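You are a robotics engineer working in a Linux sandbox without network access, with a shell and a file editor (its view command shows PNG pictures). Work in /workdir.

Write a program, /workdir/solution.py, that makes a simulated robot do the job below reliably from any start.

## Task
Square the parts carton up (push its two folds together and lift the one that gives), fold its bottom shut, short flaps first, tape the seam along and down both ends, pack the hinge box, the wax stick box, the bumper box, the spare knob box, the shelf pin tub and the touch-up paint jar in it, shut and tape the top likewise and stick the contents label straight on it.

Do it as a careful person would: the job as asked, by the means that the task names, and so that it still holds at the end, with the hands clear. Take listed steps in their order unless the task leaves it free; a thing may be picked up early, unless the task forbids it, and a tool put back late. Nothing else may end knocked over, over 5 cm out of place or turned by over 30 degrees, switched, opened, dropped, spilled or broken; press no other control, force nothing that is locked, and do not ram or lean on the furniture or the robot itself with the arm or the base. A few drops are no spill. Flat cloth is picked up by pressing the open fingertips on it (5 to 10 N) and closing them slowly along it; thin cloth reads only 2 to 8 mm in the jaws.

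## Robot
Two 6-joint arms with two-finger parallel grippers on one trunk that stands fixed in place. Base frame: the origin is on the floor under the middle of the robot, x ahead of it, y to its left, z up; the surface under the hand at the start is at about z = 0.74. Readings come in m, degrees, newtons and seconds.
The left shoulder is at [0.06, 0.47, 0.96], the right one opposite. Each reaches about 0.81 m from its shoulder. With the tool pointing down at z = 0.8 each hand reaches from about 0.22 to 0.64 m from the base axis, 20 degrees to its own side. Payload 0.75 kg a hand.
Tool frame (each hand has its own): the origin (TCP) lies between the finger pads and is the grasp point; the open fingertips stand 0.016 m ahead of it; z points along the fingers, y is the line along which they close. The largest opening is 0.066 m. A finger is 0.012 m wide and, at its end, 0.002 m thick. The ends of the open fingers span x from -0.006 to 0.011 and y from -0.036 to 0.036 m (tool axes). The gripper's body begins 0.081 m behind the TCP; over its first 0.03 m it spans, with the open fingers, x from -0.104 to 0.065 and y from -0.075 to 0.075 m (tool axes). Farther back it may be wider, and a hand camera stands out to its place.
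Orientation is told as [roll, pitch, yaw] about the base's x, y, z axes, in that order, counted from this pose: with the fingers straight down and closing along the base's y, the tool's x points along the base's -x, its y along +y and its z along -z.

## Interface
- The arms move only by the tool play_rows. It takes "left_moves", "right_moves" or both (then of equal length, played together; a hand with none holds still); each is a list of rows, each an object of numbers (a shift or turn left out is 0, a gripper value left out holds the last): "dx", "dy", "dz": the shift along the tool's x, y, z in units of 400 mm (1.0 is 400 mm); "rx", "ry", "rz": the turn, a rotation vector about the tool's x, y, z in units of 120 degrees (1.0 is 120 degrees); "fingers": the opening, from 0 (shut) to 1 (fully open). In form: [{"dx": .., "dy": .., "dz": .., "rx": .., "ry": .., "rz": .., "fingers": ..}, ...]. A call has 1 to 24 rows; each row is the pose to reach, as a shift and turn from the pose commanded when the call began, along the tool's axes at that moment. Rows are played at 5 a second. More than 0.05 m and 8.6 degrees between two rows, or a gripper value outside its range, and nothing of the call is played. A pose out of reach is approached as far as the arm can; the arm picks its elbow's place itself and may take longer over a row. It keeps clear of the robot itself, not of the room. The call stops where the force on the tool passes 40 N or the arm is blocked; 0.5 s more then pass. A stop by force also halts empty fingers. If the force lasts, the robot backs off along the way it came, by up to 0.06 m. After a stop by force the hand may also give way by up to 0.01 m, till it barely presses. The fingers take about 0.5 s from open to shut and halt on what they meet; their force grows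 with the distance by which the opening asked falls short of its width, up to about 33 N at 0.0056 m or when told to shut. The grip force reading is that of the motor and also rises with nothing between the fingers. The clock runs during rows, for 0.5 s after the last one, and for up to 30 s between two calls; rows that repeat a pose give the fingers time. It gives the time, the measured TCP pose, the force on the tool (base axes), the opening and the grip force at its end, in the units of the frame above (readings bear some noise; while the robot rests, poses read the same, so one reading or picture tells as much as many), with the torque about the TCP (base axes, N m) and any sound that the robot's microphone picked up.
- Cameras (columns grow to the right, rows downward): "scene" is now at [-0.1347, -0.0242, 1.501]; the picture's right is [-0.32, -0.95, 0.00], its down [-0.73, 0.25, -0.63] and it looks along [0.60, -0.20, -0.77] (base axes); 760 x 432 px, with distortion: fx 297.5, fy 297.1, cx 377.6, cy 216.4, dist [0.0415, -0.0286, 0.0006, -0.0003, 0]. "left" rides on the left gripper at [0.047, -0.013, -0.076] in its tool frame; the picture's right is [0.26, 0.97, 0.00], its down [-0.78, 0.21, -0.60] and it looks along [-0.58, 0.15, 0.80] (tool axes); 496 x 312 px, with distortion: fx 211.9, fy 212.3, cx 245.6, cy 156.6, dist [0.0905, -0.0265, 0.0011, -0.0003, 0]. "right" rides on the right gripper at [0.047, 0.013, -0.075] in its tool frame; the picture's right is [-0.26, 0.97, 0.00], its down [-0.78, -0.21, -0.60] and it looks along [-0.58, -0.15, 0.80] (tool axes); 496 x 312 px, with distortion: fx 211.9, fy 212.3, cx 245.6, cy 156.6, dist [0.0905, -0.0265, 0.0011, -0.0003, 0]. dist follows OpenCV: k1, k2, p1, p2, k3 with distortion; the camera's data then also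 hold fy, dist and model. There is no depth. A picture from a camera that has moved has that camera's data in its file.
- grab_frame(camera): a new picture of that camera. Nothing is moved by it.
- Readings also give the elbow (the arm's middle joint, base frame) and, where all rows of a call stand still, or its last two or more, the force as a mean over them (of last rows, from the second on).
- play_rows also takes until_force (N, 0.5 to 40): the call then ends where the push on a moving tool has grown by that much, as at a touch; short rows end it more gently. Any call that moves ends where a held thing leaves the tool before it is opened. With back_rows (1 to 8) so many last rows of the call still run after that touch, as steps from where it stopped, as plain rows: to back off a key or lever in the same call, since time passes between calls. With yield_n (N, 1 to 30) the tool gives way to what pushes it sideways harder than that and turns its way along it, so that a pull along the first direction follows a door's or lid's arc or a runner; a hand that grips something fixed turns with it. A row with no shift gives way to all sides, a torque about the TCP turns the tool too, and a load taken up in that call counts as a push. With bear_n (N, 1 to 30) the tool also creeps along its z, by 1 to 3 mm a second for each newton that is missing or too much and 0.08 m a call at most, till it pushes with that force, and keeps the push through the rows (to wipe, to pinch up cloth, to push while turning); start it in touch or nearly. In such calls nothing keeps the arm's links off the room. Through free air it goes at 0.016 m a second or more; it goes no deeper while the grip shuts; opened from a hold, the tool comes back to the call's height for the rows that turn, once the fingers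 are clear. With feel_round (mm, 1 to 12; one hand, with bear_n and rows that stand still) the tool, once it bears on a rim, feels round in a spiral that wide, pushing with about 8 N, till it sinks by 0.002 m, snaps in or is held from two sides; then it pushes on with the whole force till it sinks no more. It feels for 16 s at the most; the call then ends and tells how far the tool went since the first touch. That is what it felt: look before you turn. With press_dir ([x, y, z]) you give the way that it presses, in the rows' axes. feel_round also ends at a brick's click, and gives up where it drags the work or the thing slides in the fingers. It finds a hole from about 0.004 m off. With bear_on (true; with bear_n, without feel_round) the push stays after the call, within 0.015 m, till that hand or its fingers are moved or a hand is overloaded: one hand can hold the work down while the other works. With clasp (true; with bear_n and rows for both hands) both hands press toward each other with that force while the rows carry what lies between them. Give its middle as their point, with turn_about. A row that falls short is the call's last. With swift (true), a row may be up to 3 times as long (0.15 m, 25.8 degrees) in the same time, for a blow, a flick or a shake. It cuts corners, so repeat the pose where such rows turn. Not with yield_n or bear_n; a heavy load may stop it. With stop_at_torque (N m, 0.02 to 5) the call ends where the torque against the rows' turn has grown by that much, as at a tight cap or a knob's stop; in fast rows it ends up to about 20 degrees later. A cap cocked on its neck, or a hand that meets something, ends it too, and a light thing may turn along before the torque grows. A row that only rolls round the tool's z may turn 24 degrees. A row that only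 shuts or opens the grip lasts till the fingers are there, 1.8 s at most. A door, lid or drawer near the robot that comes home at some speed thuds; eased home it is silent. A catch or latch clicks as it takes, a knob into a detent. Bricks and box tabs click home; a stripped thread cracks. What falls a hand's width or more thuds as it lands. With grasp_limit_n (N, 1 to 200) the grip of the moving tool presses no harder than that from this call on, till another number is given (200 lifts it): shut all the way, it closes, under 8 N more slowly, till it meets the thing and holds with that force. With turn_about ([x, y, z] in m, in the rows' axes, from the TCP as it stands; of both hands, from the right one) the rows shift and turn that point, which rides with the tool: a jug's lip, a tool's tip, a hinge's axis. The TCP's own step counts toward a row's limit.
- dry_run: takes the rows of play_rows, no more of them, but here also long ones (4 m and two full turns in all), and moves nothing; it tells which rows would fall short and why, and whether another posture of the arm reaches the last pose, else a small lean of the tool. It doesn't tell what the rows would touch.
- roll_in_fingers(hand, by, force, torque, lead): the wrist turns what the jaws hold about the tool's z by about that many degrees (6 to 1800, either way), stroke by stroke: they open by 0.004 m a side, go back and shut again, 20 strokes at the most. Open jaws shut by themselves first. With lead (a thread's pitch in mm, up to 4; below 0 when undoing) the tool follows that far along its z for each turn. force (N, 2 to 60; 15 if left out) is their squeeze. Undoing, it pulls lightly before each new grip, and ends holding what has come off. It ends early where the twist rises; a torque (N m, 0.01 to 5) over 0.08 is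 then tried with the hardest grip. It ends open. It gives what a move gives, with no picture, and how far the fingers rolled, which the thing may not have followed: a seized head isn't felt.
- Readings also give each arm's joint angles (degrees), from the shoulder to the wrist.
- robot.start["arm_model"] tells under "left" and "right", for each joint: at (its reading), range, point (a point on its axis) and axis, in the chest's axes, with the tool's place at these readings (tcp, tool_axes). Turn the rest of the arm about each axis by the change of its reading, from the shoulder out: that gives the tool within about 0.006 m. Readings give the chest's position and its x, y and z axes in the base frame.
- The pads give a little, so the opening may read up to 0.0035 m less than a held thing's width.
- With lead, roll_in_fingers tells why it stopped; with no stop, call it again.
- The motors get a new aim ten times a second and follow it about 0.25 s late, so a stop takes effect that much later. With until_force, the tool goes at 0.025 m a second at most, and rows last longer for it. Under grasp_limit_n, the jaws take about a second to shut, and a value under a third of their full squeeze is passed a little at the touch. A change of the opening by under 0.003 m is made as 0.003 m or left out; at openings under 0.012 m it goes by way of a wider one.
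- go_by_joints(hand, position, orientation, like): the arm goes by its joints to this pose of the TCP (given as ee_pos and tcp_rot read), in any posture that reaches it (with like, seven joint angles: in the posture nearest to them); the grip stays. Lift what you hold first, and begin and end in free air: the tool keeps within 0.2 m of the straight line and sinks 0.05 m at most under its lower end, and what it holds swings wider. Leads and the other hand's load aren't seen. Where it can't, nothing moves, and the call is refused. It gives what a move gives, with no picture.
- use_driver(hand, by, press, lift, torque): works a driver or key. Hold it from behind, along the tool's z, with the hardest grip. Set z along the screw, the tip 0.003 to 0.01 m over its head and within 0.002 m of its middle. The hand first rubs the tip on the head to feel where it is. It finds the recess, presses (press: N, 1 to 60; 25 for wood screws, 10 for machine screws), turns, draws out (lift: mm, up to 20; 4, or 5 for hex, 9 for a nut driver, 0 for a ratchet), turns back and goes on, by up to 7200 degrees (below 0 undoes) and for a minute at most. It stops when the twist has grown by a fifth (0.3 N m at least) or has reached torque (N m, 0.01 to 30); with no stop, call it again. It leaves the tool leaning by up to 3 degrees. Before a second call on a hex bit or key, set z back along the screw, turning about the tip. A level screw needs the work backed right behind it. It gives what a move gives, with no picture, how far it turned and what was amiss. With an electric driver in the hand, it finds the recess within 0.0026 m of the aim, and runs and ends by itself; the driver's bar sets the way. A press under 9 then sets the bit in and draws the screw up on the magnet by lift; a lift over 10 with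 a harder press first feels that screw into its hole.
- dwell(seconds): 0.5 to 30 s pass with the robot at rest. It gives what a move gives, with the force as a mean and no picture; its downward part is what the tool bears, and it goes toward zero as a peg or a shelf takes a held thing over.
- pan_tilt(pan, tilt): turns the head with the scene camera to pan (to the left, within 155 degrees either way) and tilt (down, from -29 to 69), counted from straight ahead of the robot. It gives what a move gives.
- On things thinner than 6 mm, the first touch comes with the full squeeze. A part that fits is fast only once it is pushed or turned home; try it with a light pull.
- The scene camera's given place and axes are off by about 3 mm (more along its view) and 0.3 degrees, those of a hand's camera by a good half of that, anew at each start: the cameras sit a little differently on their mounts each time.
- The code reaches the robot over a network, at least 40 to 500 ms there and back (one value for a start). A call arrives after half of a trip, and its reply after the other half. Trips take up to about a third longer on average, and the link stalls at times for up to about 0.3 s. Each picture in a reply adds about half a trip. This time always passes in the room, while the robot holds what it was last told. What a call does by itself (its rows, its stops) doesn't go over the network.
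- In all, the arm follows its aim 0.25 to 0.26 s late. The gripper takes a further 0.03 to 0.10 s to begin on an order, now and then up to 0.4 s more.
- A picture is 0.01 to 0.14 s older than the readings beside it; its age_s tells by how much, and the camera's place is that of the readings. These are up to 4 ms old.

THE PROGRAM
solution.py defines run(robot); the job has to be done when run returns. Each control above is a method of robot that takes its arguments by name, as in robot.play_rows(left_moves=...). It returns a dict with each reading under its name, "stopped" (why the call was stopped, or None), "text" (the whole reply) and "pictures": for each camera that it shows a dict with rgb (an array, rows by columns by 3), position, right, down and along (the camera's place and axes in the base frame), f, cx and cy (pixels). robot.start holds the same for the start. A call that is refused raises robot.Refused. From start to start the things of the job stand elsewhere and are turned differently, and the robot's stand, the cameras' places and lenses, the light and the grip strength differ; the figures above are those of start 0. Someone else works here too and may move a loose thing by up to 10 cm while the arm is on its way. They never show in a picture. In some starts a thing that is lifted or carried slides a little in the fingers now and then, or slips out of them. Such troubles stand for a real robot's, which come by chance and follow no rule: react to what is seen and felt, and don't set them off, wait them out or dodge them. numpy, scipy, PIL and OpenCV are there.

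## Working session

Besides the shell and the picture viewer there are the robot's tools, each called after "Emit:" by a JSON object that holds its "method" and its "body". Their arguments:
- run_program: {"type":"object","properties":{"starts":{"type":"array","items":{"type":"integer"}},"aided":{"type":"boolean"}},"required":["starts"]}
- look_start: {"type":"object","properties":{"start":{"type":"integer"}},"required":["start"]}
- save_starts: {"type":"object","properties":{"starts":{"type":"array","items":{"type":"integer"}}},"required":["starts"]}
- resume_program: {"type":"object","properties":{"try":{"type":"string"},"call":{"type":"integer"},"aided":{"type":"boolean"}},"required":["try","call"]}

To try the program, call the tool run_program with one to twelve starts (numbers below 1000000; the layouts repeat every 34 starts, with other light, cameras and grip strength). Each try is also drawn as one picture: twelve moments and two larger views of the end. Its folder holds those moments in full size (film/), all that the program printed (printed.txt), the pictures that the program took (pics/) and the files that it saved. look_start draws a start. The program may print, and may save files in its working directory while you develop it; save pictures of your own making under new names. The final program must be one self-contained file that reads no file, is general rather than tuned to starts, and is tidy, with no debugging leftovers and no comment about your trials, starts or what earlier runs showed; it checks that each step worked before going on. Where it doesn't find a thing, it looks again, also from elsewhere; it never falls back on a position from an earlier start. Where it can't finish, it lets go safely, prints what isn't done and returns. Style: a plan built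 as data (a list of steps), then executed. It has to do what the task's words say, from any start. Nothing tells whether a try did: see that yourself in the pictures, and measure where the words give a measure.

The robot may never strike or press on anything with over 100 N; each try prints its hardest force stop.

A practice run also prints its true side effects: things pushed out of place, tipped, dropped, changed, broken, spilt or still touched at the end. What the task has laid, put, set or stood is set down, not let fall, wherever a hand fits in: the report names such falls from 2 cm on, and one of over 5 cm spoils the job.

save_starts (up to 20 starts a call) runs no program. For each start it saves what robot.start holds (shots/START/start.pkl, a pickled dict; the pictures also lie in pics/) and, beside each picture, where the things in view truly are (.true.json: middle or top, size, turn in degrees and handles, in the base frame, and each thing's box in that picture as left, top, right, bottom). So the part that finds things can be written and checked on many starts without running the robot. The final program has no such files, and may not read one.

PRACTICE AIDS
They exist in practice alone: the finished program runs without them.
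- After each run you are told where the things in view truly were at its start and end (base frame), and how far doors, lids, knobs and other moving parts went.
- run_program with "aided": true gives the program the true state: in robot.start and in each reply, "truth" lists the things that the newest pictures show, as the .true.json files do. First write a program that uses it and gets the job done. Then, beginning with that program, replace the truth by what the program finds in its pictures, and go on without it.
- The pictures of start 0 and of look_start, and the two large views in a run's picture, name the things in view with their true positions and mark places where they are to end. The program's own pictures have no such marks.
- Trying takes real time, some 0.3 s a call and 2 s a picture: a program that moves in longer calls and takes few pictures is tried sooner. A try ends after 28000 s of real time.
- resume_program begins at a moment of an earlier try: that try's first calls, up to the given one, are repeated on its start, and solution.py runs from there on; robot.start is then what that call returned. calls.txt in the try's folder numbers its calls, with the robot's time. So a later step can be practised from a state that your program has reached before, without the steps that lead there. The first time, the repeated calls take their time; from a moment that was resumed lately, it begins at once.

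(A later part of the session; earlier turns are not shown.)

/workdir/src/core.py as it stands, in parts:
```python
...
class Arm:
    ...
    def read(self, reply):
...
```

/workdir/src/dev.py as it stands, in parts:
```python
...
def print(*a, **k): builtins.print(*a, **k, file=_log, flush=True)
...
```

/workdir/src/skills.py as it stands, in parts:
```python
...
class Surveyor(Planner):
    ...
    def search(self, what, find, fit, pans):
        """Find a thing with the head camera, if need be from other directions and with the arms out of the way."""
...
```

```bash
cd /workdir && grep -n -B16 -A3 "long flaps jam" runs/089_start39/log.txt | cut -c1-190; echo ------; grep -n -B16 -A28 "long flaps jam" runs/089_start46/log.txt | cut -c1-190; grep -n ">>" runs/089_start47/log.txt | grep -v heard | cut -c1-220
```

```text
367-#681  l p[ 0.341 -0.063  0.919] e[0. 1. 4.] dq[-0.  -0.5  0.1  0.3  0.3 -0.7] F[-2.  4.  1.] o0.0
368-#681  r p[ 0.419 -0.249  0.914] e[-1. -1.  0.] dq[-0.1 -0.   0.  -0.1  0.2  0.2] F[-2. -4. -0.] o0.0
369-#681  C[0.458, -0.122, 0.793] y-68 t90 rb=90 lb=90 rt=26 lt=28 rw=90 lw=90 
370-#682  l p[ 0.353 -0.092  0.879] e[ 0. -0. 10.] dq[ 0.1 -1.1  0.4 -0.2 -0.1  0. ] F[ 4. -6.  5.] o0.0
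371-#682  r p[ 0.407 -0.219  0.869] e[-2.  2. -0.] dq[0.2 0.1 0.1 0.4 0.2 0.1] F[-6.  1.  2.] o0.0
372-#682  C[0.458, -0.122, 0.792] y-68 t90 rb=90 lb=90 rt=79 lt=70 rw=90 lw=90 
373-#683  l p[ 0.344 -0.073  0.825] e[-0. -1.  7.] dq[-0.1 -0.8  0.2 -0.1 -0.1 -0.1] F[-1.  1.  1.] o0.0
374-#683  r p[ 0.414 -0.237  0.821] e[-3.  4.  3.] dq[ 0.5 -0.5  0.3  0.5  0.3 -0.1] F[-10.   3.   3.] o0.0
375-#683  C[0.458, -0.122, 0.792] y-68 t90 rb=90 lb=90 fb=90 rt=139 lt=136 rw=90 lw=90 
376-#684  C[0.458, -0.122, 0.792] y-68 t90 rb=90 lb=90 fb=90 rt=139 lt=136 rw=90 lw=90 
377-#687 see carton at [ 0.381 -0.156] -67.4 sh 0 fl [89. -1.] err [ 3. -1. -0.] 0.4 sh 0.5 true 82 85 0 -0 [0.99]
378-#688 see carton at [ 0.381 -0.156] -67.4 sh -0 fl [90. -1.] err [ 3. -1. -0.] 0.3 sh 0.2 true 82 85 0 -0 [0.98]
379-#696 see carton at [ 0.38  -0.157] -67.6 sh -1 fl [89. -1.] err [ 2. -2. -0.] 0.1 sh -0.2 true 82 85 0 -0 [0.97]
380-#700  l p[ 0.428 -0.063  0.91 ] e[15.  8. -3.] dq[ 1.3  0.3 -0.1  0.2  0.6  0.2] F[14.  0.  3.] o0.0
381-#700  r p[ 0.291 -0.13   0.916] e[-6.  2.  0.] dq[ 0.8 -0.2 -0.   0.9  0.4 -0.2] F[-12.  -2.   2.] o0.0
382-#700  C[0.46, -0.121, 0.792] y-68 t90 lb=90 bt=25 ft=18 lt=83 rt=85 lw=90 
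383:Trouble: the long flaps jam
384-#708 see carton at [ 0.382 -0.155] -67.4 sh 0 fl [89.  7.] [0.99]
385-#709 see carton at [ 0.382 -0.154] -67.3 sh 0 fl [89.  7.] [0.98]
386-#710 see carton at [ 0.382 -0.154] -67.4 sh 0 fl [89.  7.] [0.98]
------
330-#662  l p[ 0.358 -0.052  0.916] e[-1. -1.  2.] dq[-0.2 -0.2  0.1  0.  -0.1 -0.3] F[-6.  8. -1.] o0.0
331-#662  r p[ 0.449 -0.234  0.912] e[-0. -3. -2.] dq[-0.2  0.1  0.2 -0.3  0.   0.1] F[-7. -7. -2.] o0.0
332-#662  C[0.48, -0.103, 0.792] y-64 t90 rb=90 lb=90 rt=27 lt=29 rw=90 lw=90 
333-#663  l p[ 0.371 -0.081  0.875] e[-2. -2.  6.] dq[-0.2 -0.5 -0.  -0.2 -0.  -0.1] F[-6. 11.  1.] o0.0
334-#663  r p[ 0.433 -0.201  0.869] e[-2.  3.  0.] dq[ 0.4  0.1 -0.1  0.1  0.3  0.2] F[-9. -3.  2.] o0.0
335-#663  C[0.48, -0.103, 0.792] y-64 t90 rb=90 lb=90 rt=80 lt=73 rw=90 lw=90 
336-#664  l p[ 0.363 -0.062  0.824] e[-0. -4.  6.] dq[-0.2 -0.2 -0.7 -0.2  0.5 -0.4] F[ 4. -6.  2.] o0.0
337-#664  r p[ 0.441 -0.22   0.821] e[-4.  4.  3.] dq[ 0.5 -0.4  0.2  0.3  0.4  0.1] F[-5.  3.  4.] o0.0
338-#664  C[0.48, -0.103, 0.792] y-64 t90 rb=90 lb=90 bb=90 fb=90 rt=139 lt=136 rw=90 lw=90 
339-#665  C[0.48, -0.103, 0.792] y-64 t90 rb=90 lb=90 fb=90 bb=90 rt=139 lt=136 rw=90 lw=90 
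340-#668 see carton at [ 0.404 -0.141] -63.8 sh 0 fl [90. -1.] err [ 2. -0. -0.] 0.5 sh 0.5 true 83 85 1 -1 [0.97]
341-#669 see carton at [ 0.404 -0.141] -63.8 sh 0 fl [91. -1.] err [ 2. -0. -0.] 0.4 sh 0.7 true 83 85 1 -1 [0.97]
342-#677 see carton at [ 0.404 -0.142] -64.3 sh 0 fl [90. -1.] err [ 2. -1. -0.] -0.0 sh 0.3 true 83 85 1 -1 [0.99]
343-#683  l p[ 0.446 -0.045  0.909] e[13. 10. -4.] dq[ 1.4  0.2  0.4 -0.1  0.3  0.6] F[ 2. 11.  1.] o0.0
344-#683  r p[ 0.314 -0.12   0.918] e[-5.  2.  2.] dq[ 0.7 -0.5  0.1  0.5  0.3 -0.4] F[-14.  -7.   4.] o0.0
345-#683  C[0.482, -0.102, 0.792] y-65 t90 lb=90 fb=90 bt=26 ft=19 lt=83 rt=85 lw=90 
346:Trouble: the long flaps jam
347-#691 see carton at [ 0.406 -0.139] -64.5 sh 0 fl [89.  7.] [0.99]
348-#692 see carton at [ 0.406 -0.139] -64.7 sh 0 fl [89.  7.] [0.98]
349-#693 see carton at [ 0.406 -0.139] -64.7 sh 0 fl [89.  7.] [0.98]
350-#696 see carton at [ 0.406 -0.139] -64.8 sh 0 fl [89.  7.] err [ 3.  0. -0.] 0.2 sh 0.5 true 83 85 9 6 [0.99]
351-#701  l p[ 0.362 -0.05   0.913] e[-1. -1. -1.] dq[-0.2  0.1  0.1  0.1 -0.2 -0.4] F[ 1. -4.  1.] o0.0
352-#701  r p[ 0.444 -0.225  0.909] e[-5.  5. -5.] dq[ 0.7  0.5  0.3  0.4  0.  -0.1] F[-2. -2. -2.] o0.0
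353-#701  C[0.482, -0.102, 0.792] y-65 t90 rb=90 lb=90 rt=85 lt=83 bt=9 ft=6 rw=90 lw=90 
354-#702  l p[ 0.376 -0.074  0.867] e[-1.  1. -1.] dq[-0.  -0.   0.2  0.1  0.3 -0.4] F[-2.  5.  1.] o0.0
355-#702  r p[ 0.436 -0.203  0.868] e[-0. -0. -1.] dq[ 0.   0.3 -0.3 -0.2  0.5  0.6] F[ 7. -0.  8.] o0.0
356-#702  C[0.482, -0.102, 0.793] y-65 t90 rb=90 lb=90 lt=83 rt=85 ft=5 bt=10 rw=90 lw=90 
357-   >> 703 ['stopped in row 5 (right hand): the force on the tool passed its limit at 46 N (the readings are from after the stop); the commanded pose is now the me']
358-#703  l p[ 0.377 -0.071  0.865] e[-0.  0. -0.] dq[0. 0. 0. 0. 0. 0.] F[-7. 11. -1.] o0.0
359-#703  r p[ 0.446 -0.208  0.86 ] e[0. 0. 0.] dq[0. 0. 0. 0. 0. 0.] F[ 6.  1. 19.] o0.0
360-#703  C[0.482, -0.103, 0.793] y-65 t90 rb=90 lb=90 rt=90 lt=84 ft=3 bt=14 rw=90 lw=90 
361-Trouble: the short flaps jam
362-#707 see carton at [ 0.407 -0.14 ] -65.0 sh 0 fl [90.  6.] [0.98]
363-#708 see carton at [ 0.407 -0.14 ] -64.9 sh 0 fl [90.  6.] [0.97]
364-#709 see carton at [ 0.407 -0.14 ] -64.9 sh 0 fl [90.  6.] [0.97]
365-#712 see carton at [ 0.407 -0.14 ] -64.9 sh -0 fl [90.  6.] err [ 4.  0. -0.] 0.4 sh 0.5 true 83 85 9 3 [0.98]
366-#719  l p[ 0.363 -0.049  0.915] e[-1. -0.  0.] dq[-0.2 -0.1  0.1  0.4 -0.1 -0.4] F[-4.  8. -2.] o0.0
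367-#719  r p[ 0.446 -0.225  0.912] e[-3.  5. -2.] dq[ 0.6  0.5 -0.2  0.2  0.3  0.1] F[6. 1. 1.] o0.0
368-#719  C[0.482, -0.103, 0.792] y-65 t90 rb=90 lb=90 rt=85 lt=83 ft=3 bt=9 rw=90 lw=90 
369-#720  l p[ 0.376 -0.073  0.866] e[-1.  4. -3.] dq[ 0.  -0.2  0.8  0.2  0.   0. ] F[-3.  3. -0.] o0.0
370-#720  r p[ 0.435 -0.204  0.868] e[-1. -1. -1.] dq[ 0.   0.1  0.  -0.3  0.4  0.6] F[-0. -1.  4.] o0.0
371-#720  C[0.482, -0.103, 0.792] y-65 t90 lb=90 rb=90 lt=83 rt=85 bt=10 ft=3 lw=90 rw=90 
372-#721  l p[ 0.37  -0.056  0.822] e[ 2. -0.  4.] dq[ 0.1 -0.3 -0.1  0.5  0.2 -0.4] F[-2.  3.  2.] o0.0
373-#721  r p[ 0.441 -0.22   0.821] e[-5.  4.  3.] dq[ 0.6 -0.6  0.6  0.1  0.4  0.1] F[-10.   2.   4.] o0.0
374-#721  C[0.48, -0.103, 0.792] y-65 t90 rb=90 lb=90 fb=90 bb=90 rt=139 lt=139 rw=90 lw=90 
63:   >> 159 ['stopped (left hand): the force on the tool passed its limit at 40 N (the readings are from after the stop); the commanded pose is now the measured one']
64:   >> 160 ['stopped (left hand): the force on the tool passed its limit at 40 N (the readings are from after the stop); the commanded pose is now the measured one']
```

```bash
cd /workdir && cat > /tmp/w/t59.py <<'E'
import glob,re,numpy as np
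for f in sorted(glob.glob('/workdir/runs/08[7-9]_*/log.txt')+glob.glob('/workdir/runs/09*/log.txt')):
    s=open(f).read(); m=re.search(r'== \d+ fold the top.*?\n(.*?)(== \d+ tape|$)',s,re.S)
    if not m: continue
    ins={}
    for q in re.finditer(r'IN (\S+).*? du(\S+) da(\S+) yaw(\S+) tilt(\S+) \[(.*?)\]',s): ins[q[1][:4]]=f"{q[2]},{q[3]}" + (f" T{q[5]}" if float(q[5])>3 else '') + (f" y{q[4]}" if abs(float(q[4]))>6 and q[1][:4] in ('wax','bump','hing') else '')
    b=m[1].split('Trouble')[0]
    e=[np.array(x.split(),float) for x in re.findall(r' [lr] p\[.*?\] e\[(.*?)\]',b)]
    C=re.findall(r'C\[.*',b)
    g=lambda c,k:(re.search(k+r'=(\S+)',c) or [0,'?'])[1]
    if len(C)<5: continue
    print(f.split('/')[-2][:3],f.split('/')[-2][9:],'lt/rt',g(C[3],'lt'),g(C[3],'rt'),'ez',e[4][2],e[5][2],'long: lag',np.linalg.norm(e[6]).round(),np.linalg.norm(e[7]).round(),'bt/ft',g(C[4],'bt'),g(C[4],'ft'),*( ['lag2',np.linalg.norm(e[8]).round(),np.linalg.norm(e[9]).round()] if len(e)>9 else []),' '.join(f'{k}:{v}' for k,v in ins.items()))
E
python3 /tmp/w/t59.py
```

```text
087 11 lt/rt 138 139 ez -1.0 -7.0 long: lag 4.0 1.0 bt/ft ? ? lag2 5.0 8.0 wax:0,2 bump:-0,2 hing:-2,6 touc:2,1 T5 shel:-2,-2 T8 spar:-4,5
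087 12 lt/rt 139 139 ez 0.0 -3.0 long: lag 5.0 2.0 bt/ft ? ? lag2 5.0 7.0 wax:-3,1 bump:-1,3 hing:4,8 touc:3,-4 T5 shel:-2,-1 T8 spar:-3,6
087 14 lt/rt 138 139 ez 0.0 -3.0 long: lag 6.0 4.0 bt/ft ? ? lag2 6.0 6.0 wax:-2,1 bump:2,2 hing:0,5 touc:5,-6 shel:-2,-3 T8 spar:-1,4
087 15 lt/rt 139 139 ez -0.0 -8.0 long: lag 5.0 4.0 bt/ft ? ? lag2 4.0 6.0 wax:-2,-1 bump:-0,-1 hing:-4,2 touc:3,-4 shel:-2,-4 T9 spar:-3,2
087 3 lt/rt 137 139 ez 5.0 -3.0 long: lag 9.0 2.0 bt/ft ? ? lag2 7.0 6.0 wax:0,1 bump:2,3 hing:-2,4 touc:4,-0 T5 shel:0,-1 T9 spar:1,6
087 4 lt/rt 138 139 ez 1.0 -4.0 long: lag 6.0 2.0 bt/ft ? ? lag2 5.0 6.0 wax:1,-1 bump:-2,2 hing:1,5 touc:5,-2 T5 shel:1,-3 T9 spar:-1,5
087 5 lt/rt 139 139 ez -1.0 -4.0 long: lag 5.0 4.0 bt/ft ? ? lag2 5.0 8.0 wax:-2,-2 bump:-0,0 hing:0,4 touc:3,-2 T5 shel:-2,-4 T8 spar:-3,4
087 7 lt/rt 139 139 ez -1.0 -2.0 long: lag 3.0 4.0 bt/ft ? ? lag2 5.0 7.0 wax:-2,2 bump:2,4 hing:-3,5 touc:4,2 T5 shel:-3,-0 T7 spar:-2,6
087 8 lt/rt 139 139 ez 0.0 -1.0 long: lag 5.0 4.0 bt/ft ? ? lag2 4.0 7.0 wax:3,-1 bump:3,-1 hing:-1,4 touc:4,-7 shel:-1,-4 T9 spar:-2,2
088 34 lt/rt 139 139 ez -0.0 -4.0 long: lag 3.0 4.0 bt/ft ? ? lag2 2.0 8.0 wax:2,1 bump:-0,0 hing:-0,5 touc:3,-7 T5 shel:-1,-4 T9 spar:-1,3
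088 35 lt/rt 138 139 ez 0.0 -4.0 long: lag 6.0 3.0 bt/ft ? ? lag2 4.0 7.0 wax:2,-2 bump:2,-1 hing:-1,2 touc:3,-7 shel:1,-4 T10 spar:-1,3
088 36 lt/rt 139 139 ez -0.0 -4.0 long: lag 6.0 3.0 bt/ft ? ? lag2 4.0 7.0 wax:-0,2 bump:-1,2 hing:-1,6 touc:7,-4 shel:-2,-3 T7 spar:-5,5
088 38 lt/rt 139 139 ez 1.0 -3.0 long: lag 4.0 3.0 bt/ft ? ? lag2 4.0 6.0 wax:-1,1 bump:0,3 hing:1,6 touc:6,-0 T6 shel:1,-3 T8 spar:0,4
088 40 lt/rt 138 139 ez 2.0 -1.0 long: lag 5.0 5.0 bt/ft ? ? lag2 5.0 6.0 wax:4,1 bump:2,1 hing:1,7 touc:5,1 T5 shel:-0,-1 T6 spar:-1,7
088 43 lt/rt 139 139 ez 1.0 -0.0 long: lag 5.0 5.0 bt/ft ? ? lag2 4.0 6.0 wax:-2,-1 bump:1,0 hing:1,4 touc:3,-6 shel:-1,-3 T9 spar:-3,3
088 45 lt/rt 139 139 ez 2.0 -4.0 long: lag 7.0 3.0 bt/ft ? ? lag2 4.0 7.0 wax:-0,1 bump:-2,2 hing:-2,6 touc:5,-2 shel:-0,-1 T9 spar:-3,4
088 51 lt/rt 139 132 ez -0.0 -0.0 long: lag 3.0 5.0 bt/ft ? ? lag2 4.0 13.0 wax:65,2 bump:-2,1 hing:-1,3 touc:2,-3 T5 shel:7,-4 spar:-4,3
088 53 lt/rt 139 139 ez -2.0 -3.0 long: lag 4.0 3.0 bt/ft ? ? lag2 3.0 6.0 wax:-2,0 bump:-0,1 hing:-0,6 touc:4,-5 shel:-2,-1 T8 spar:-2,5
089 34 lt/rt 139 139 ez -1.0 -3.0 long: lag 4.0 3.0 bt/ft ? ? lag2 3.0 7.0 wax:2,-1 bump:2,1 hing:-0,4 touc:7,-5 T5 shel:-1,-5 T7 spar:-1,3
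089 39 lt/rt 136 139 ez 4.0 0.0 long: lag 10.0 3.0 bt/ft ? ? lag2 7.0 6.0 wax:2,-3 bump:2,-0 hing:3,-1 touc:5,-4 T6 shel:-1,-6 T7 spar:-3,2
089 42 lt/rt 139 139 ez 3.0 -2.0 long: lag 6.0 4.0 bt/ft ? ? lag2 5.0 6.0 wax:2,1 bump:4,0 hing:0,6 touc:8,-4 T5 shel:3,-3 T8 spar:0,5
089 43 lt/rt 138 139 ez 0.0 -3.0 long: lag 5.0 2.0 bt/ft ? ? lag2 6.0 5.0 wax:-0,-2 bump:1,-1 hing:1,4 touc:6,-5 T5 shel:2,-3 T8 spar:-4,3
089 44 lt/rt 139 139 ez 2.0 -4.0 long: lag 5.0 3.0 bt/ft ? ? lag2 4.0 8.0 wax:-1,-2 bump:-0,-0 hing:-2,4 touc:5,-4 T5 shel:0,-4 T9 spar:-4,5
089 46 lt/rt 136 139 ez 2.0 -2.0 long: lag 7.0 4.0 bt/ft ? ? lag2 7.0 6.0 wax:-3,-0 bump:-1,-0 hing:-2,5 touc:7,-5 T5 shel:1,-3 T8 spar:-2,3
089 47 lt/rt 139 139 ez 1.0 -6.0 long: lag 6.0 1.0 bt/ft ? ? lag2 4.0 8.0 wax:-2,1 bump:-1,4 hing:-2,5 touc:5,1 T5 shel:-0,-2 T8 spar:-1,5
089 48 lt/rt 137 139 ez 0.0 -2.0 long: lag 5.0 3.0 bt/ft ? ? lag2 6.0 6.0 wax:2,1 bump:3,3 hing:-0,7 touc:8,-1 T5 shel:1,-0 T8 spar:-3,6
089 49 lt/rt 139 139 ez 2.0 -4.0 long: lag 5.0 1.0 bt/ft ? ? lag2 4.0 5.0 wax:-2,0 bump:2,2 hing:-3,3 touc:8,-2 T5 shel:0,-2 T6 spar:1,6
089 50 lt/rt 139 139 ez 0.0 -0.0 long: lag 5.0 4.0 bt/ft ? ? lag2 3.0 6.0 wax:-0,0 bump:0,0 hing:-0,6 touc:5,-6 T6 shel:1,-3 T8 spar:-4,3
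089 51 lt/rt 138 139 ez 1.0 -1.0 long: lag 7.0 4.0 bt/ft ? ? lag2 5.0 7.0 wax:-0,0 bump:1,2 hing:-3,3 touc:5,-3 T5 shel:-0,-2 T8 spar:-2,4
089 52 lt/rt 139 139 ez -0.0 -2.0 long: lag 4.0 4.0 bt/ft ? ? lag2 6.0 7.0 wax:-0,-2 bump:0,-0 hing:-2,5 touc:9,-5 shel:2,-4 T8 spar:1,2
```

```bash
cd /workdir && wc -l src/*.py && cat src/skills.py
```

```text
    10 src/calib.py
   169 src/cam.py
   109 src/carton.py
   441 src/core.py
    88 src/dev.py
    99 src/dev2.py
   257 src/finding.py
   140 src/old_skills.py
    88 src/plan.py
   826 src/skills.py
    72 src/steps0.py
    51 src/steps1.py
   126 src/things.py
   169 src/vision.py
   212 src/ways.py
   261 src/world.py
  3118 total


# ---------------------------------------------------------------- getting one's bearings

class Surveyor(Planner):
    lifted = False

    def __init__(self, robot):
        super().__init__(robot)
        self.head, self.items, self.packed, self.carried = None, {}, [], {}
        self.carton = self.placed = self.placed_for = None
        self.awkward = dict.fromkeys(ITEMS, 0)

    def scene(self, pan=-10, tilt=52):
        if self.head != (pan, tilt):
            self.call("pan_tilt", pan=pan, tilt=tilt)
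            self.call("dwell", seconds=0.5)
            self.head = pan, tilt
        return self.look("scene")

    def rest(self, *hands):
        """Take the arms out of the head camera's view, unless they hold or press something."""
        for hand in hands or HANDS:
            busy = self.held[hand] is not None or self.arm[hand].push.any()
            if not busy and np.linalg.norm(self.target(hand)[0] - REST[hand][0]) > 0.03:
                self.transfer(hand, ik(hand, *REST[hand]))

    def calibrate(self):
        """Find the errors of the joints, mounts and cameras from views of the taped rectangle."""
        self.swing(REST, {L: 1, R: 1})
        shots = [("scene", self.scene(*head), None) for head in ((-50, 58), (15, 50), (-20, 52))]
        mark = find_mark(shots[-1][1])
        for hand in HANDS:
            for p, angles in CALIBRATION_POSES[hand]:
                self.swing({hand: (vec(*p), aim(*angles))})
                self.call("dwell", seconds=0.5)
                shots.append((hand, self.picture(hand), self.arm[hand].q))
            self.swing({hand: REST[hand]})
        fit, support = fit_calibration(shots, mark)
        print(support, fit["mark"])  # DEV
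        if min(support[L], support[R]) < 3:
            raise Trouble("the hand cameras see too little of the marked work place")
        self.use_calibration(fit)

    def use_calibration(self, fit):
        self.fit = fit  # DEV
        MOUNT.update(fit["mount"])
        self.camera_fix, self.mark = fit["camera"], vec(*fit["mark"], TABLE)
        for hand, arm in self.arm.items():
            arm.goal, arm.offset = arm.goal + fit["offset"][hand], fit["offset"][hand]
        self.things["back of the bench"] = [block(self.mark + vec(0.32, 1.0, 0.14), (0.2, 0.7, 0.28))]

    def map_bench(self):
        self.rest()
        views = [self.scene(35), self.scene(10)]
        self.clutter = Clutter(views, self.mark)
        return views[-1]

    def survey(self):
        """Find all the things of the job, and the bare places on the bench."""
        view = self.map_bench()
        self.things["card"] = [find_card(view, self.mark)]
        self.see_feeder()
        self.note_items(view, ITEMS)
        self.see_gun()
        self.see_flat()
        missing = [name for name in ITEMS if name not in self.items]
        if missing:
            raise Trouble(f"cannot find the {missing[0]}")

    def search(self, what, find, fit, pans):
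        """Find a thing with the head camera, if need be from other directions and with the arms out of the way."""
        for pan, least in zip(pans, (0.72, 0.66, 0.6)):
            view = self.scene(pan)
            thing, score = find(view)
            thing, share = fit(thing, [view])
            check(self, what, thing, score, share)  # DEV
            if score > 0.3 and share > least:
                return thing
            self.rest()
        raise Trouble(f"cannot find the {what}")

    def see_feeder(self):
        self.feeder = self.search("label", lambda view: find_label(view, (0.35, self.mark[1] + 0.17), (0.8, self.mark[1] + 0.65)),
                                  fit_label, (0, 10, -10))
        self.things.update(feeder=self.feeder.blocks(), label=self.feeder.label_blocks())
        return self.feeder

    def see_gun(self):
        self.gun = self.search("tape gun", lambda view: find_gun(view, (0.18, -1.05), (0.85, self.mark[1] - 0.1)), fit_gun, (-35, -45, -25))
        self.things["gun"] = self.gun.blocks()
        return self.gun

    def see_flat(self):
        """Find the carton lying flat or, once its fold has been lifted, opened by any angle."""
        if self.lifted:
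            view = self.scene(-20)
            tube, share = max((fit_carton(lying_tube(self.flat, angle), [view]) for angle in (85, 65, 45, 22)), key=lambda fit: fit[1])
            check(self, "carton", tube, share)  # DEV
            if share > 0.8 and tube.shear < 80:
                self.flat, self.things["carton"] = flattened(tube), tube.blocks()
                return self.flat
        self.flat = self.search("flat carton", lambda view: find_flat(view, (0.12, -0.85), (0.8, 0.2)), fit_flat, (-20, -30, -10))
        self.things["carton"] = self.flat.blocks()
        return self.flat

    def note_item(self, item):
        self.items[item.name], self.things[item.name] = item, item.blocks()

    def all_but(self, name):
        """The blocks of the things that an item can neither be in nor on."""
        return self.blocks((name, "robot", "bench", "label", "carton"))

    def note_items(self, view, names):
        """Note where the picture shows the items, unless they are seen, or may be hidden, where they are known to be."""
        for name in names:
            known = self.items.get(name)
            item, sure = find_item(name, view, self.mark + vec(-0.18, -0.05, 0), (0.72, 0.8), self.all_but(name))
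            check(self, name, item, sure, filling(known, view) if known else -1)  # DEV
            if known is not None and (np.linalg.norm(item.foot - known.foot) < 0.012 or likeness(known, view) > min(sure, 0.45)
                                      or view.sees(known.points(), self.blocks((name, "bench"))).mean() < 0.4):
                continue
            if sure > (0.3 if item.round else 0.13):
                self.note_item(item)


# ---------------------------------------------------------------- moving the items

class Handler(Surveyor):
    @staticmethod
    def pick_way(item, grip):
        p, axes = placed(grip, item.foot, rot(Z, item.yaw))
        return [(p - back * axes[:, 2], axes) for back in (0.08, 0.035, 0)] + [(p + 0.06 * Z, axes)]

    def rate_grip(self, hand, item, grip):
        return self.rate(hand, self.pick_way(item, grip), item.fingers(0.02), (item.name, "bench"))

    def ranked_grips(self, hand, item, grips):
        """(rating, the item as seen from the end that is gripped, grip), best first."""
        options = [(min(self.rate_grip(hand, held, grip), 0.014) - 0.004 * (1 + grip[1][2, 2]) - 0.02 * (1 - grip[1][1, 1])
                    - 0.00001 * abs(wrap(held.yaw)), held, grip) for held in item.symmetries() for grip in grips]
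        return sorted(options, key=lambda option: -option[0])

    def see_item(self, hand, known):
        """Find an item with a hand's camera, near where it is known to be."""
        view = self.look(hand)
        seen, sure = find_item(known.name, view, known.foot - 0.13, known.foot + 0.13, self.all_but(known.name))
        check(self, known.name, seen, sure, filling(known, view))  # DEV
        if (sure < 0.25 or np.linalg.norm(seen.foot - known.foot) > 0.04) and filling(known, view) > 0.7:
            seen = Item(known.name, known.foot, known.yaw, known.size)
        elif sure < 0.2:
            raise Missing(f"the {known.name} is not where it was")
        self.note_item(seen)
        return seen

    def pick(self, hand, name, choose):
        """Pick an item up; choose(item) gives the item as it is to be gripped, and the grip."""
        for _ in range(4):
            item, grip = choose(self.items[name])
            self.make_ready(hand, self.pick_way(item, grip), 1)
            self.settle(hand)
            seen = self.see_item(hand, self.items[name])
            seen.yaw = item.yaw + (0 if item.round else wrap(seen.yaw - item.yaw, 90 if name == KNOB else 180))
            if np.linalg.norm(seen.foot - item.foot) < 0.012 and abs(seen.yaw - item.yaw) < 12:
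                break
        else:
            raise Trouble(f"the {name} does not keep its place")
        _, near, at, up = self.pick_way(seen, grip)
        slant = seen.size[1] * (1 / grip[1][1, 1] - 1) * 1.6
        self.go(hand, *near, fingers=seen.fingers(0.02 + slant))
        self.settle(hand)
        self.go(hand, *at, step=0.012)
        self.settle(hand, 0.003, 1)
        show(self, hand, 'pick')  # DEV
        there = filling(seen, self.look(hand)); print('  there', name, round(there, 2))
        width = self.grip(hand, 0) if seen.round or there > 0.3 else 0.0
        print('  width', width)  # DEV
        if not min(seen.size[:2]) - 0.0035 - 0.002 * seen.round < width < seen.size[1] + 0.006 + slant:
            self.grip(hand, 1)
            self.go(hand, *up)
            raise Trouble(f"the fingers missed the {name}")
        del self.things[name]
        self.held[hand], self.arm[hand].load, self.carried[hand] = seen.balls(grip), (0.6, np.zeros(3)), (seen, grip)
        self.go(hand, *up, step=0.02)
        self.check_holding(hand, seen.size[1])
        return seen, grip

    def check_holding(self, hand, width):
        if self.arm[hand].opening < width - 0.01:
            self.let_go(hand)
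            raise Slipped(f"something slipped out of the {hand} hand")

    def set_down(self, hand, item, grip):
        hover, near, at, up = self.pick_way(item, grip)
        self.make_ready(hand, [up, at, hover])
        self.go(hand, *raised(at, 0.015))
        self.settle(hand)
        self.check_holding(hand, item.size[1])
        self.go(hand, *raised(at, -0.002), step=0.008)
        self.let_go(hand)
        self.grip(hand, (self.arm[hand].opening + 0.014) / FULL_OPENING)
        self.trace({hand: [near, hover]})
        self.note_item(item)

    def can_be_packed(self, item):
        return self.ranked_grips(L, item, packing_grips(item)[:1])[0][0] > 0.006

    def free_spot(self, hand, item, grip, places, yaws, margin, suits):
        """The item at the first of the places where it can be set down, and which suits it."""
        stack = stacked(self.blocks((item.name, "bench")))
        for place in places:
            for yaw in yaws:
                spot = Item(item.name, place, yaw, item.size)
                outline = np.vstack([spot.points(), place + np.outer((1, -1), heading(yaw + 90)) * (item.size[1] / 2 + 0.009)])
                if (self.clutter.room(outline) > margin and distances(outline, stack).min() > 0.025
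                        and self.rate_grip(hand, spot, grip) > 0.008 and suits(spot)):
                    return spot
        return None

    def move_item(self, hand, name, grips, *where):
        """Bring an item to a free spot; the arguments after its grips are those of free_spot."""
        spots = []

        def choose(item):
            for rating, held, grip in self.ranked_grips(hand, item, grips(item))[:8]:
                spots.append(rating > 0.002 - 0.003 * min(self.awkward[name], 3) and self.free_spot(hand, held, grip, *where))
                if spots[-1]:
                    print('  grip', hand, round(rating, 4), round(held.yaw), turn_of(grip[1] @ DOWN).round(), spots[-1].foot, spots[-1].yaw)  # DEV
                    return held, grip
            self.awkward[name] += 1
            raise OutOfReach(f"the {hand} hand finds no grip on the {name}")

        _, grip = self.pick(hand, name, choose)
        self.set_down(hand, spots[-1], grip)

    def aside(self):
        """The items that stand out of the way of the work on the carton."""
        return [item for item in self.items.values() if item.foot[1] > 0.30]

    def leaves_all_in_reach(self, spot):
        known, self.things[spot.name] = self.things[spot.name], spot.blocks()
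        near = [item for item in self.aside() if item.name != spot.name and np.linalg.norm(item.foot - spot.foot) < 0.17]
        good = all(map(self.can_be_packed, [spot] + near))
        self.things[spot.name] = known
        return good

    def bring_nearer(self, name):
        """Bring an item that the left hand cannot take well to the middle of the bench."""
        self.map_bench()
        item = self.items[name]
        ways = [(R, square_grips, 0.004), (L, slanting_grips, 0), (R, slanting_grips, 0)]
        hand, grips, _ = max(ways, key=lambda way: self.ranked_grips(way[0], item, way[1](item))[0][0] + way[2])
        middle = vec(0.36, 0.02, TABLE) if hand == R else vec(0.42, 0.1, TABLE)
        places = sorted((middle + vec(x, y, 0) for x in np.arange(-0.08, 0.14, 0.02) for y in np.arange(-0.1, 0.16, 0.02)),
                        key=lambda p: np.linalg.norm(p - middle))
        self.move_item(hand, name, grips, places, (0, 180, 40, -140, -45, 135, 90, -90), 0.012,
                       lambda spot: self.ranked_grips(L, spot, square_grips(spot))[0][0] > 0.01)
        if hand == R:
            self.rest(R)

    def set_aside(self, name):
        item = self.items[name]
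        if self.ranked_grips(L, item, square_grips(item))[0][0] < 0.007:
            self.bring_nearer(name)
        places = [vec(x, y, TABLE) for x in np.arange(0.28, 0.54, 0.015) for y in np.arange(0.315, 0.72, 0.005)]
        places = sorted((p for p in places if self.clutter.room([p]) > 0.03), key=lambda p: 0.03 * p[1] + 0.01 * p[0] - self.clutter.room([p]))
        self.move_item(L, name, square_grips, places, (0, 180), 0.003, self.leaves_all_in_reach)

    def clear_one(self):
        """Set aside the nearest item that is in the way of the work on the carton."""
        waiting = [item for item in self.items.values() if item not in self.aside()]
        if waiting:
            self.set_aside(min(waiting, key=lambda item: (self.awkward[item.name], np.linalg.norm(item.foot - MOUNT[L][0]))).name)
            self.note_items(self.scene(10), [item.name for item in self.items.values() if item not in self.aside()])


# ---------------------------------------------------------------- squaring and carrying the carton

NOT_CARTON = ("carton", "bench")
CLASP_FINGERS, SHUT = {L: 0, R: 0.85}, {L: 0, R: 0}


class Erector(Handler):
    def note_carton(self, carton):
        self.carton, self.things["carton"] = carton, carton.blocks()
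        return carton

    def see_carton(self):
        for pan, least in ((-10, 0.8), (-10, 0.8), (5, 0.78), (-25, 0.76)):
            view = self.scene(pan)
            carton, share = fit_carton(self.carton, [view])
            if share < 0.85:
                other, its_share = find_carton(self.carton, view)
                if its_share > share + 0.1 * (np.linalg.norm(other.centre - carton.centre) > 0.02):
                    carton, share = other, its_share
            check(self, "carton", carton, share)  # DEV
< truncated lines 315-538 >
...missed the tape gun's handle")
        del self.things["gun"]
        self.gun_home = self.gun
        self.hold_gun(GUN_GRIP)
        self.trace({R: up[:1]}, step=0.006); show(self, R); self.look(R); true_grip(self, GUN_GRIP)
        self.trace({R: up[1:-1]}, step=0.015); show(self, R); true_grip(self, GUN_GRIP)
        self.trace({R: up[-1:]}, step=0.015); show(self, R); true_grip(self, GUN_GRIP)

    def hold_gun(self, grip):
        self.gun_grip, self.held[R] = grip, in_tool(GUN_BALLS, grip)
        self.arm[R].load = 4.3, (vec(0.11, 0.01, 0) - grip[0]) @ grip[1]
        self.arm[R].point = (ROLLER - grip[0]) @ grip[1]

    def see_gun_in_hand(self, trust=0.3):
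        """How the gun sits in the fingers. A small change is trusted only so far, as the pictures hardly tell it."""
        self.check_holding(R, 0.022)
        views = [self.look(R), self.scene(-25)]
        (p, axes), share = fit_grip(GUN_RED, gun_edges, self.gun_grip, self.pose(R), views, (0.012, 0.006, 0.003))
        print('  gun grip', p, turn_of(axes @ GUN_GRIP[1].T).round(1), round(share, 2)); true_grip(self, self.gun_grip)  # DEV
        if share > 0.3:
            known, seen = (vec(p[0], *self.gun_grip[0][1:]), self.gun_grip[1]), (p, rot(Y, -2.6) @ axes)
            self.hold_gun(between(known, seen, trust if pivot_between(known, seen) < 7 else 1))
        return self.gun_grip

    def return_gun(self):
        down, up = self.gun_ways(self.gun)
        self.make_ready(R, (down + up)[::-1])
        grip = self.see_gun_in_hand()
        down, up = self.gun_ways(self.gun, grip if pivot_between(grip, GUN_GRIP) < 15 else (grip[0], GUN_GRIP[1]))
        self.go(R, *raised(up[-2], 0.015))
        self.settle(R)
        self.trace({R: up[-2::-1]}, step=0.012); show(self, R)
        self.let_go(R)
        self.trace({R: [between(up[0], down[-1], 0.5)]})
        self.grip(R, 0.7)
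        self.trace({R: down[-2::-1]})
        self.things["gun"] = self.gun.blocks()

    def see_fallen_gun(self):
        self.rest(R)
        gun = self.search("tape gun", lambda view: find_fallen_gun(view, (0.15, self.mark[1] - 0.5), (0.8, 0.15)), fit_gun, (-35, -15, -50))
        self.things["gun"] = gun.blocks()
        return gun

    def righting_options(self, gun):
        """Goals and grips for the next move that brings the gun toward lying in its place: off its back, off its rim, or home."""
        rolls = {0: [0], -90: [-28], 90: [28], 180: [-105, 105]}[gun.roll]
        places = [(self.gun_home.handle, self.gun_home.yaw)] * (gun.roll == 0) + places_round(
            0.39, self.mark[1] - 0.26, 0, (-0.036, 0.06, -0.03, 0.12), (0, 20, -20))[::5]
        for place, yaw in places:
            for turn, roll, flip, lean in product((0, 1), rolls, (180, 0), (0, 15, -15, 30, -30)):
                shortest = wrap(yaw - gun.yaw)
                yield Gun(place, gun.yaw + shortest - turn * np.copysign(360, shortest), roll), aim(gun.yaw, 90 + lean, flip)

    def righting_ratings(self, gun, goal, axes):
        down, along, away, guns = righting_way(gun, goal, axes)
        swept = np.vstack([each.at(GUN_HULL[::3]) for each in guns])
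        stack = stacked(self.blocks(("gun", "bench")))
        yield distances(swept, stack).min() + max(0, 0.02 - distances(gun.at(GUN_HULL), stack).min())
        yield min(each.at(HUB)[1] for each in guns) - self.mark[1] + 0.43
        yield self.rate(R, down + along + away, 0.8, ("gun", "bench"))

    def restore_gun(self):
        """See that the gun lies as it did; if it has fallen, turn it onto its side and bring it back."""
        for _ in range(7 if self.gun_home else 0):
            gun, home = self.see_fallen_gun(), self.gun_home
            if gun.roll == 0 and np.linalg.norm(gun.at(HUB) - home.at(HUB)) < 0.03 and abs(wrap(gun.yaw - home.yaw)) < 12:
                self.gun_home = None
                return
            rating, move = best_of(self.righting_options(gun), lambda move: self.righting_ratings(gun, *move), 0.008)
            if rating < -0.005:
                break
            print('  righting', move[0].handle, move[0].yaw, move[0].roll, turn_of(move[1] @ DOWN).round())  # DEV
            down, along, away, _ = righting_way(gun, *move)
            self.make_ready(R, down + along + away, 1)
            self.settle(R)
            self.trace({R: down[1:]}, step=0.015)
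            if self.grip(R, 0) > 0.012:
                print('  gun', self.arm[R].opening)  # DEV
                self.arm[R].load = 4.3, np.zeros(3)
                self.trace({R: along}, step=0.015, turn=4); show(self, R)
            else:
                away = down[-2::-1]
            self.let_go(R)
            self.grip(R, 1)
            self.trace({R: away}, step=0.012)
            self.things["gun"] = move[0].blocks()
        if self.gun_home:
            raise Trouble("the tape gun is not back in its place")

    def roll(self, way):
        for point in way:
            self.trace({R: [point]}, step=0.01); print(self.n, gun_true(self, self.carton, self.gun_grip))
        if not self.arm[R].push.any():
            self.settle(R)

    def start_strip(self, K):
        """Roll the tape up the far wall; once its end sticks, it is heard ripping off the roll."""
        grip = self.see_gun_in_hand(0.75)
        if (pivot_between(grip, GUN_GRIP) > 15 or np.linalg.norm(grip[0] - GUN_GRIP[0]) > 0.02
                or self.reach(R, sum(tape_ways(K, grip), [])) < 0.002):
            raise Trouble("the tape gun has turned in the fingers")
        for force in (6, 11):
            approach, up, over, on, *_ = tape_ways(K, grip, force)
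            self.roll(approach)
            self.heard = ""
            self.roll(up)
            if "rip" in self.heard:
                self.roll(over)
                self.roll(on)
                return
        raise Trouble("the tape does not stick")

    def finish_strip(self, K):
        ways = tape_ways(K, self.see_gun_in_hand())[4:]
        if self.reach(R, sum(ways, [])) < 0.002:
            raise Trouble("the tape gun has turned in the fingers")
        for way in ways:
            self.roll(way)

    def tape(self):
        """The left hand holds the flaps shut until the tape does, and then steadies the carton."""
        K = self.see_placed_carton()
        if self.taped == K.stance:
            return
        self.rest(L)
        self.take_gun()
        self.make_ready(R, sum(tape_ways(K, self.gun_grip), []))
        K = self.get_ready(self.see_placed_carton, lambda K: {L: hold_way(K)}, {L: 1})
        self.press(hold_way(K), 1)
        self.note_carton(K.with_flaps(90, 90))
        K = self.see_carton()
        self.start_strip(K)
        self.lift_off(L)
        self.press(side_hold_way(K), 0)
        self.finish_strip(K)
        self.taped = K.stance
        self.lift_off(L)
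        self.return_gun()

    def check_tape(self):
        """Each hand's camera looks at its end of the strip."""
        self.rest(L)
        K = self.see_carton()
        for hand, side in ((R, 1), (L, -1)):
            view = self.view_from(hand, K.at(side * 0.27, 0, 0.12), K.at(side * 0.1, 0, -0.02))
            places = [(side * along, 0.002) for along in (0.01, 0.04, 0.07, 0.1)] + [(side * 0.124, up) for up in (-0.012, -0.022, -0.032)]
            print('  tape', [round(tape_contrast(view, K, side * .124, -d / 100), 1) for d in range(1, 8)])  # DEV
            if any(tape_contrast(view, K, *place) < 0.15 for place in places):
                self.taped = None
                raise Trouble("the tape does not run along the whole seam and down both ends")


# ---------------------------------------------------------------- packing and labelling

class Packer(Sealer):
    def rate_berth(self, K, item, grip):
        return self.rate(L, packing_way(K, item, grip), item.fingers(0.01), NOT_CARTON + (item.name,))

    def packing_ratings(self, K):
        yield self.clearance(K.surface()) - 0.005
        yield 0.008 + 0.3 * (self.clutter.bare_to - K.surface()[:, 1].max())
        for item in map(self.items.get, BERTHS):
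            yield max(self.rate_berth(K, item, grip) for grip in packing_grips(item))
        stage = carry_stages(K, K)[0]
        yield self.rate_both(joined(beside(stage), clasp(*stage)), CLASP_FINGERS, NOT_CARTON)

    def bring_to_packing_place(self):
        self.relocate(self.packing_ratings, places_round(0.36, 0, -78, (-0.048, 0.04, -0.075, 0.05), (0, 6, -6, 12, -12, 18)), UPRIGHT)

    def packing_grip(self, item):
        """The item as it is to be gripped, and the grip; None if the left hand cannot bring it from its place to its berth."""
        grips = [grip for grip in packing_grips(item) if self.rate_berth(self.carton, item, grip) > 0.002]
        options = [option for grip in grips for option in self.ranked_grips(L, item, [grip])[:1] if option[0] > 0]
        return max(options, key=lambda option: min(option[0], 0.005))[1:] if options else None

    def pack(self, name):
        def choose(item):
            choice = self.packing_grip(item)
            if choice is None:
                raise OutOfReach(f"the left hand cannot bring the {name} into the carton")
            return choice

        try:
            if self.packing_grip(self.items[name]) is None:
                self.set_aside(name)
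            self.put_in(*self.pick(L, name, choose))
        except Missing as trouble:
            print("Looking into the carton, as", trouble)
        K = self.carton
        share = share_inside(self.items[name], K, self.view_from(L, K.at(0, 0, 0.27), K.at(0, 0, -0.08))); print('  inside', share); in_carton(self, name)
        if share < 0.55:
            raise Trouble(f"the {name} is not in the carton")
        self.things.pop(name, None)
        self.packed.append(name)

    def lower_in(self, way):
        """Lower the held item between the flaps; if something is in the way, go up again."""
        self.go(L, *way[0])
        self.settle(L)
        for pose in way[1:3]:
            if not self.go(L, *pose, step=0.012) or self.lag(L) > 0.016:
                show(self, L, 'blocked')  # DEV
                self.go(L, vec(*self.target(L)[0][:2], way[0][0][2]), step=0.015)
                return False
            self.settle(L, 0.002, 2); show(self, L, 'in')
        return True

    def put_in(self, item, grip):
        for inset in (0.25, 0.45, 0.05):
            K = self.get_ready(self.see_placed_carton, lambda K: {L: packing_way(K, item, grip, inset)}, {L: None})
            way = packing_way(K, item, grip, inset)
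            self.check_holding(L, item.size[1])
            if self.lower_in(way):
                break
        else:
            raise Trouble(f"the way into the carton is blocked for the {item.name}")
        self.trace({L: way[3:]}, step=0.006)
        self.settle(L, 0.003, 1); show(self, L, 'at')
        self.check_holding(L, item.size[1])
        self.let_go(L)
        self.grip(L, item.fingers(0.01))
        self.go(L, *raised(way[-1], 0.03), step=0.012)
        self.go(L, *raised(way[-1], way[0][0][2] - way[-1][0][2]))


LABEL_TURNS = (-55, -60, -50, -65, -45, -70)


class Labeller(Packer):
    def rate_turn(self, K, turn):
        """How well the label can be brought onto the carton with the fingers turned so far from its length."""
        skip = NOT_CARTON + ("label",)
        return min(self.rate(L, laying_way(K, turn), 0, skip), self.rate(L, pinching_way(self.feeder, turn), 0.35, skip, K.blocks()) + 0.002)

    def label_ratings(self, K):
        yield self.clearance(K.surface()) - 0.005
        yield self.rate(R, dab_way(K, 0.046) + dab_way(K, -0.048), 0.7, NOT_CARTON)
        yield best_of(LABEL_TURNS, lambda turn: [self.rate_turn(K, turn)], 0.014)[0]

    def take_label(self):
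        """Put the carton where the label can be laid on it, and peel the label off the feeder."""
        if self.held[L] is not None:
            return
        self.rest()
        self.see_feeder()
        self.relocate(self.label_ratings, places_round(0.355, -0.15, -56, (-0.036, 0.03, -0.06, 0.065), (0, -5, 5, -10)), UPRIGHT)
        K = self.see_placed_carton()
        _, self.turn = best_of(LABEL_TURNS, lambda turn: [self.rate_turn(K, turn)], 0.014)
        feeder = self.get_ready(self.see_feeder, lambda feeder: {L: pinching_way(feeder, self.turn)}, {L: 0.35})
        _, near, at, *up = pinching_way(feeder, self.turn)
        self.go(L, *near)
        self.settle(L)
        self.go(L, *at, step=0.01)
        self.settle(L); show(self, L)
        self.grip(L, 0)
        self.trace({L: up}, step=0.008); label_true(self, K)
        del self.things["label"]
        self.held[L] = np.array([(0, 0, 0.02, 0.01)])

    def label_pivot(self):
        """How far the label has turned between the fingers."""
        p, axes = self.pose(L)
        for pan in (-10, 5, -25):
            pivot, share = fit_hanging_label(p + 0.016 * axes[:, 2], axes @ pinch_axes(0, self.turn).T, self.scene(pan))
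            print('  label pivot', pivot, share)  # DEV
            if share > 0.5:
                return pivot if abs(pivot) > 3 else 0.0
        self.let_go(L)
        self.grip(L, 0.35)
        raise Trouble("the label is not between the fingers")

    def lay_label(self):
        """Lay the label down; the right hand holds it there while the left one lets go."""
        K = self.get_ready(self.see_carton, lambda K: {L: laying_way(K, self.turn)}, {L: None}); label_true(self, K)
        way = laying_way(K, self.turn - self.label_pivot())
        self.go(L, *way[1])
        self.settle(L)
        self.trace({L: way[2:-2]}, step=0.005); label_true(self, K); show(self, L)
        self.make_ready(R, dab_way(K, 0.03), 0.7)
        self.settle(R)
        self.trace({R: dab_way(K, 0.03)[1:]}, step=0.01); label_true(self, K)
        self.let_go(L)
        self.grip(L, 0.15)
        self.trace({L: way[-2:-1]}, step=0.004)
        self.trace({L: way[-1:]}); label_true(self, K)

    def press_label(self):
        """Press the label on all along, and see that it lies straight on the carton."""
        K = self.carton
        self.rest(L)
        if self.arm[R].push.any():
            self.trace({R: dab_way(K, 0.03)[1:2]}, step=0.012)
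        else:
            self.make_ready(R, dab_way(K, 0.046), 0.7)
        for along in (0.046, 0, -0.025, -0.048):
            _, over, on = dab_way(K, along)
            self.trace({R: [over, on]}, step=0.012); label_true(self, K)
            self.trace({R: [over]}, step=0.012)
        self.trace({R: dab_way(K, along)[:1]})
        self.rest()
        K = self.see_carton(); label_true(self, K)
        top = K.at(0, 0, 0.002)
        label = self.search("label on the carton", lambda view: find_label(view, top - 0.12, top + 0.12, top[2], K.yaw), fit_label, (-10, 5, -25))
        print('  label at', (label.middle - top) @ rot(Z, K.yaw), label.yaw - K.yaw)  # DEV
        if abs(label.yaw - K.yaw) > 6:
            raise Trouble("the label is not straight")
```

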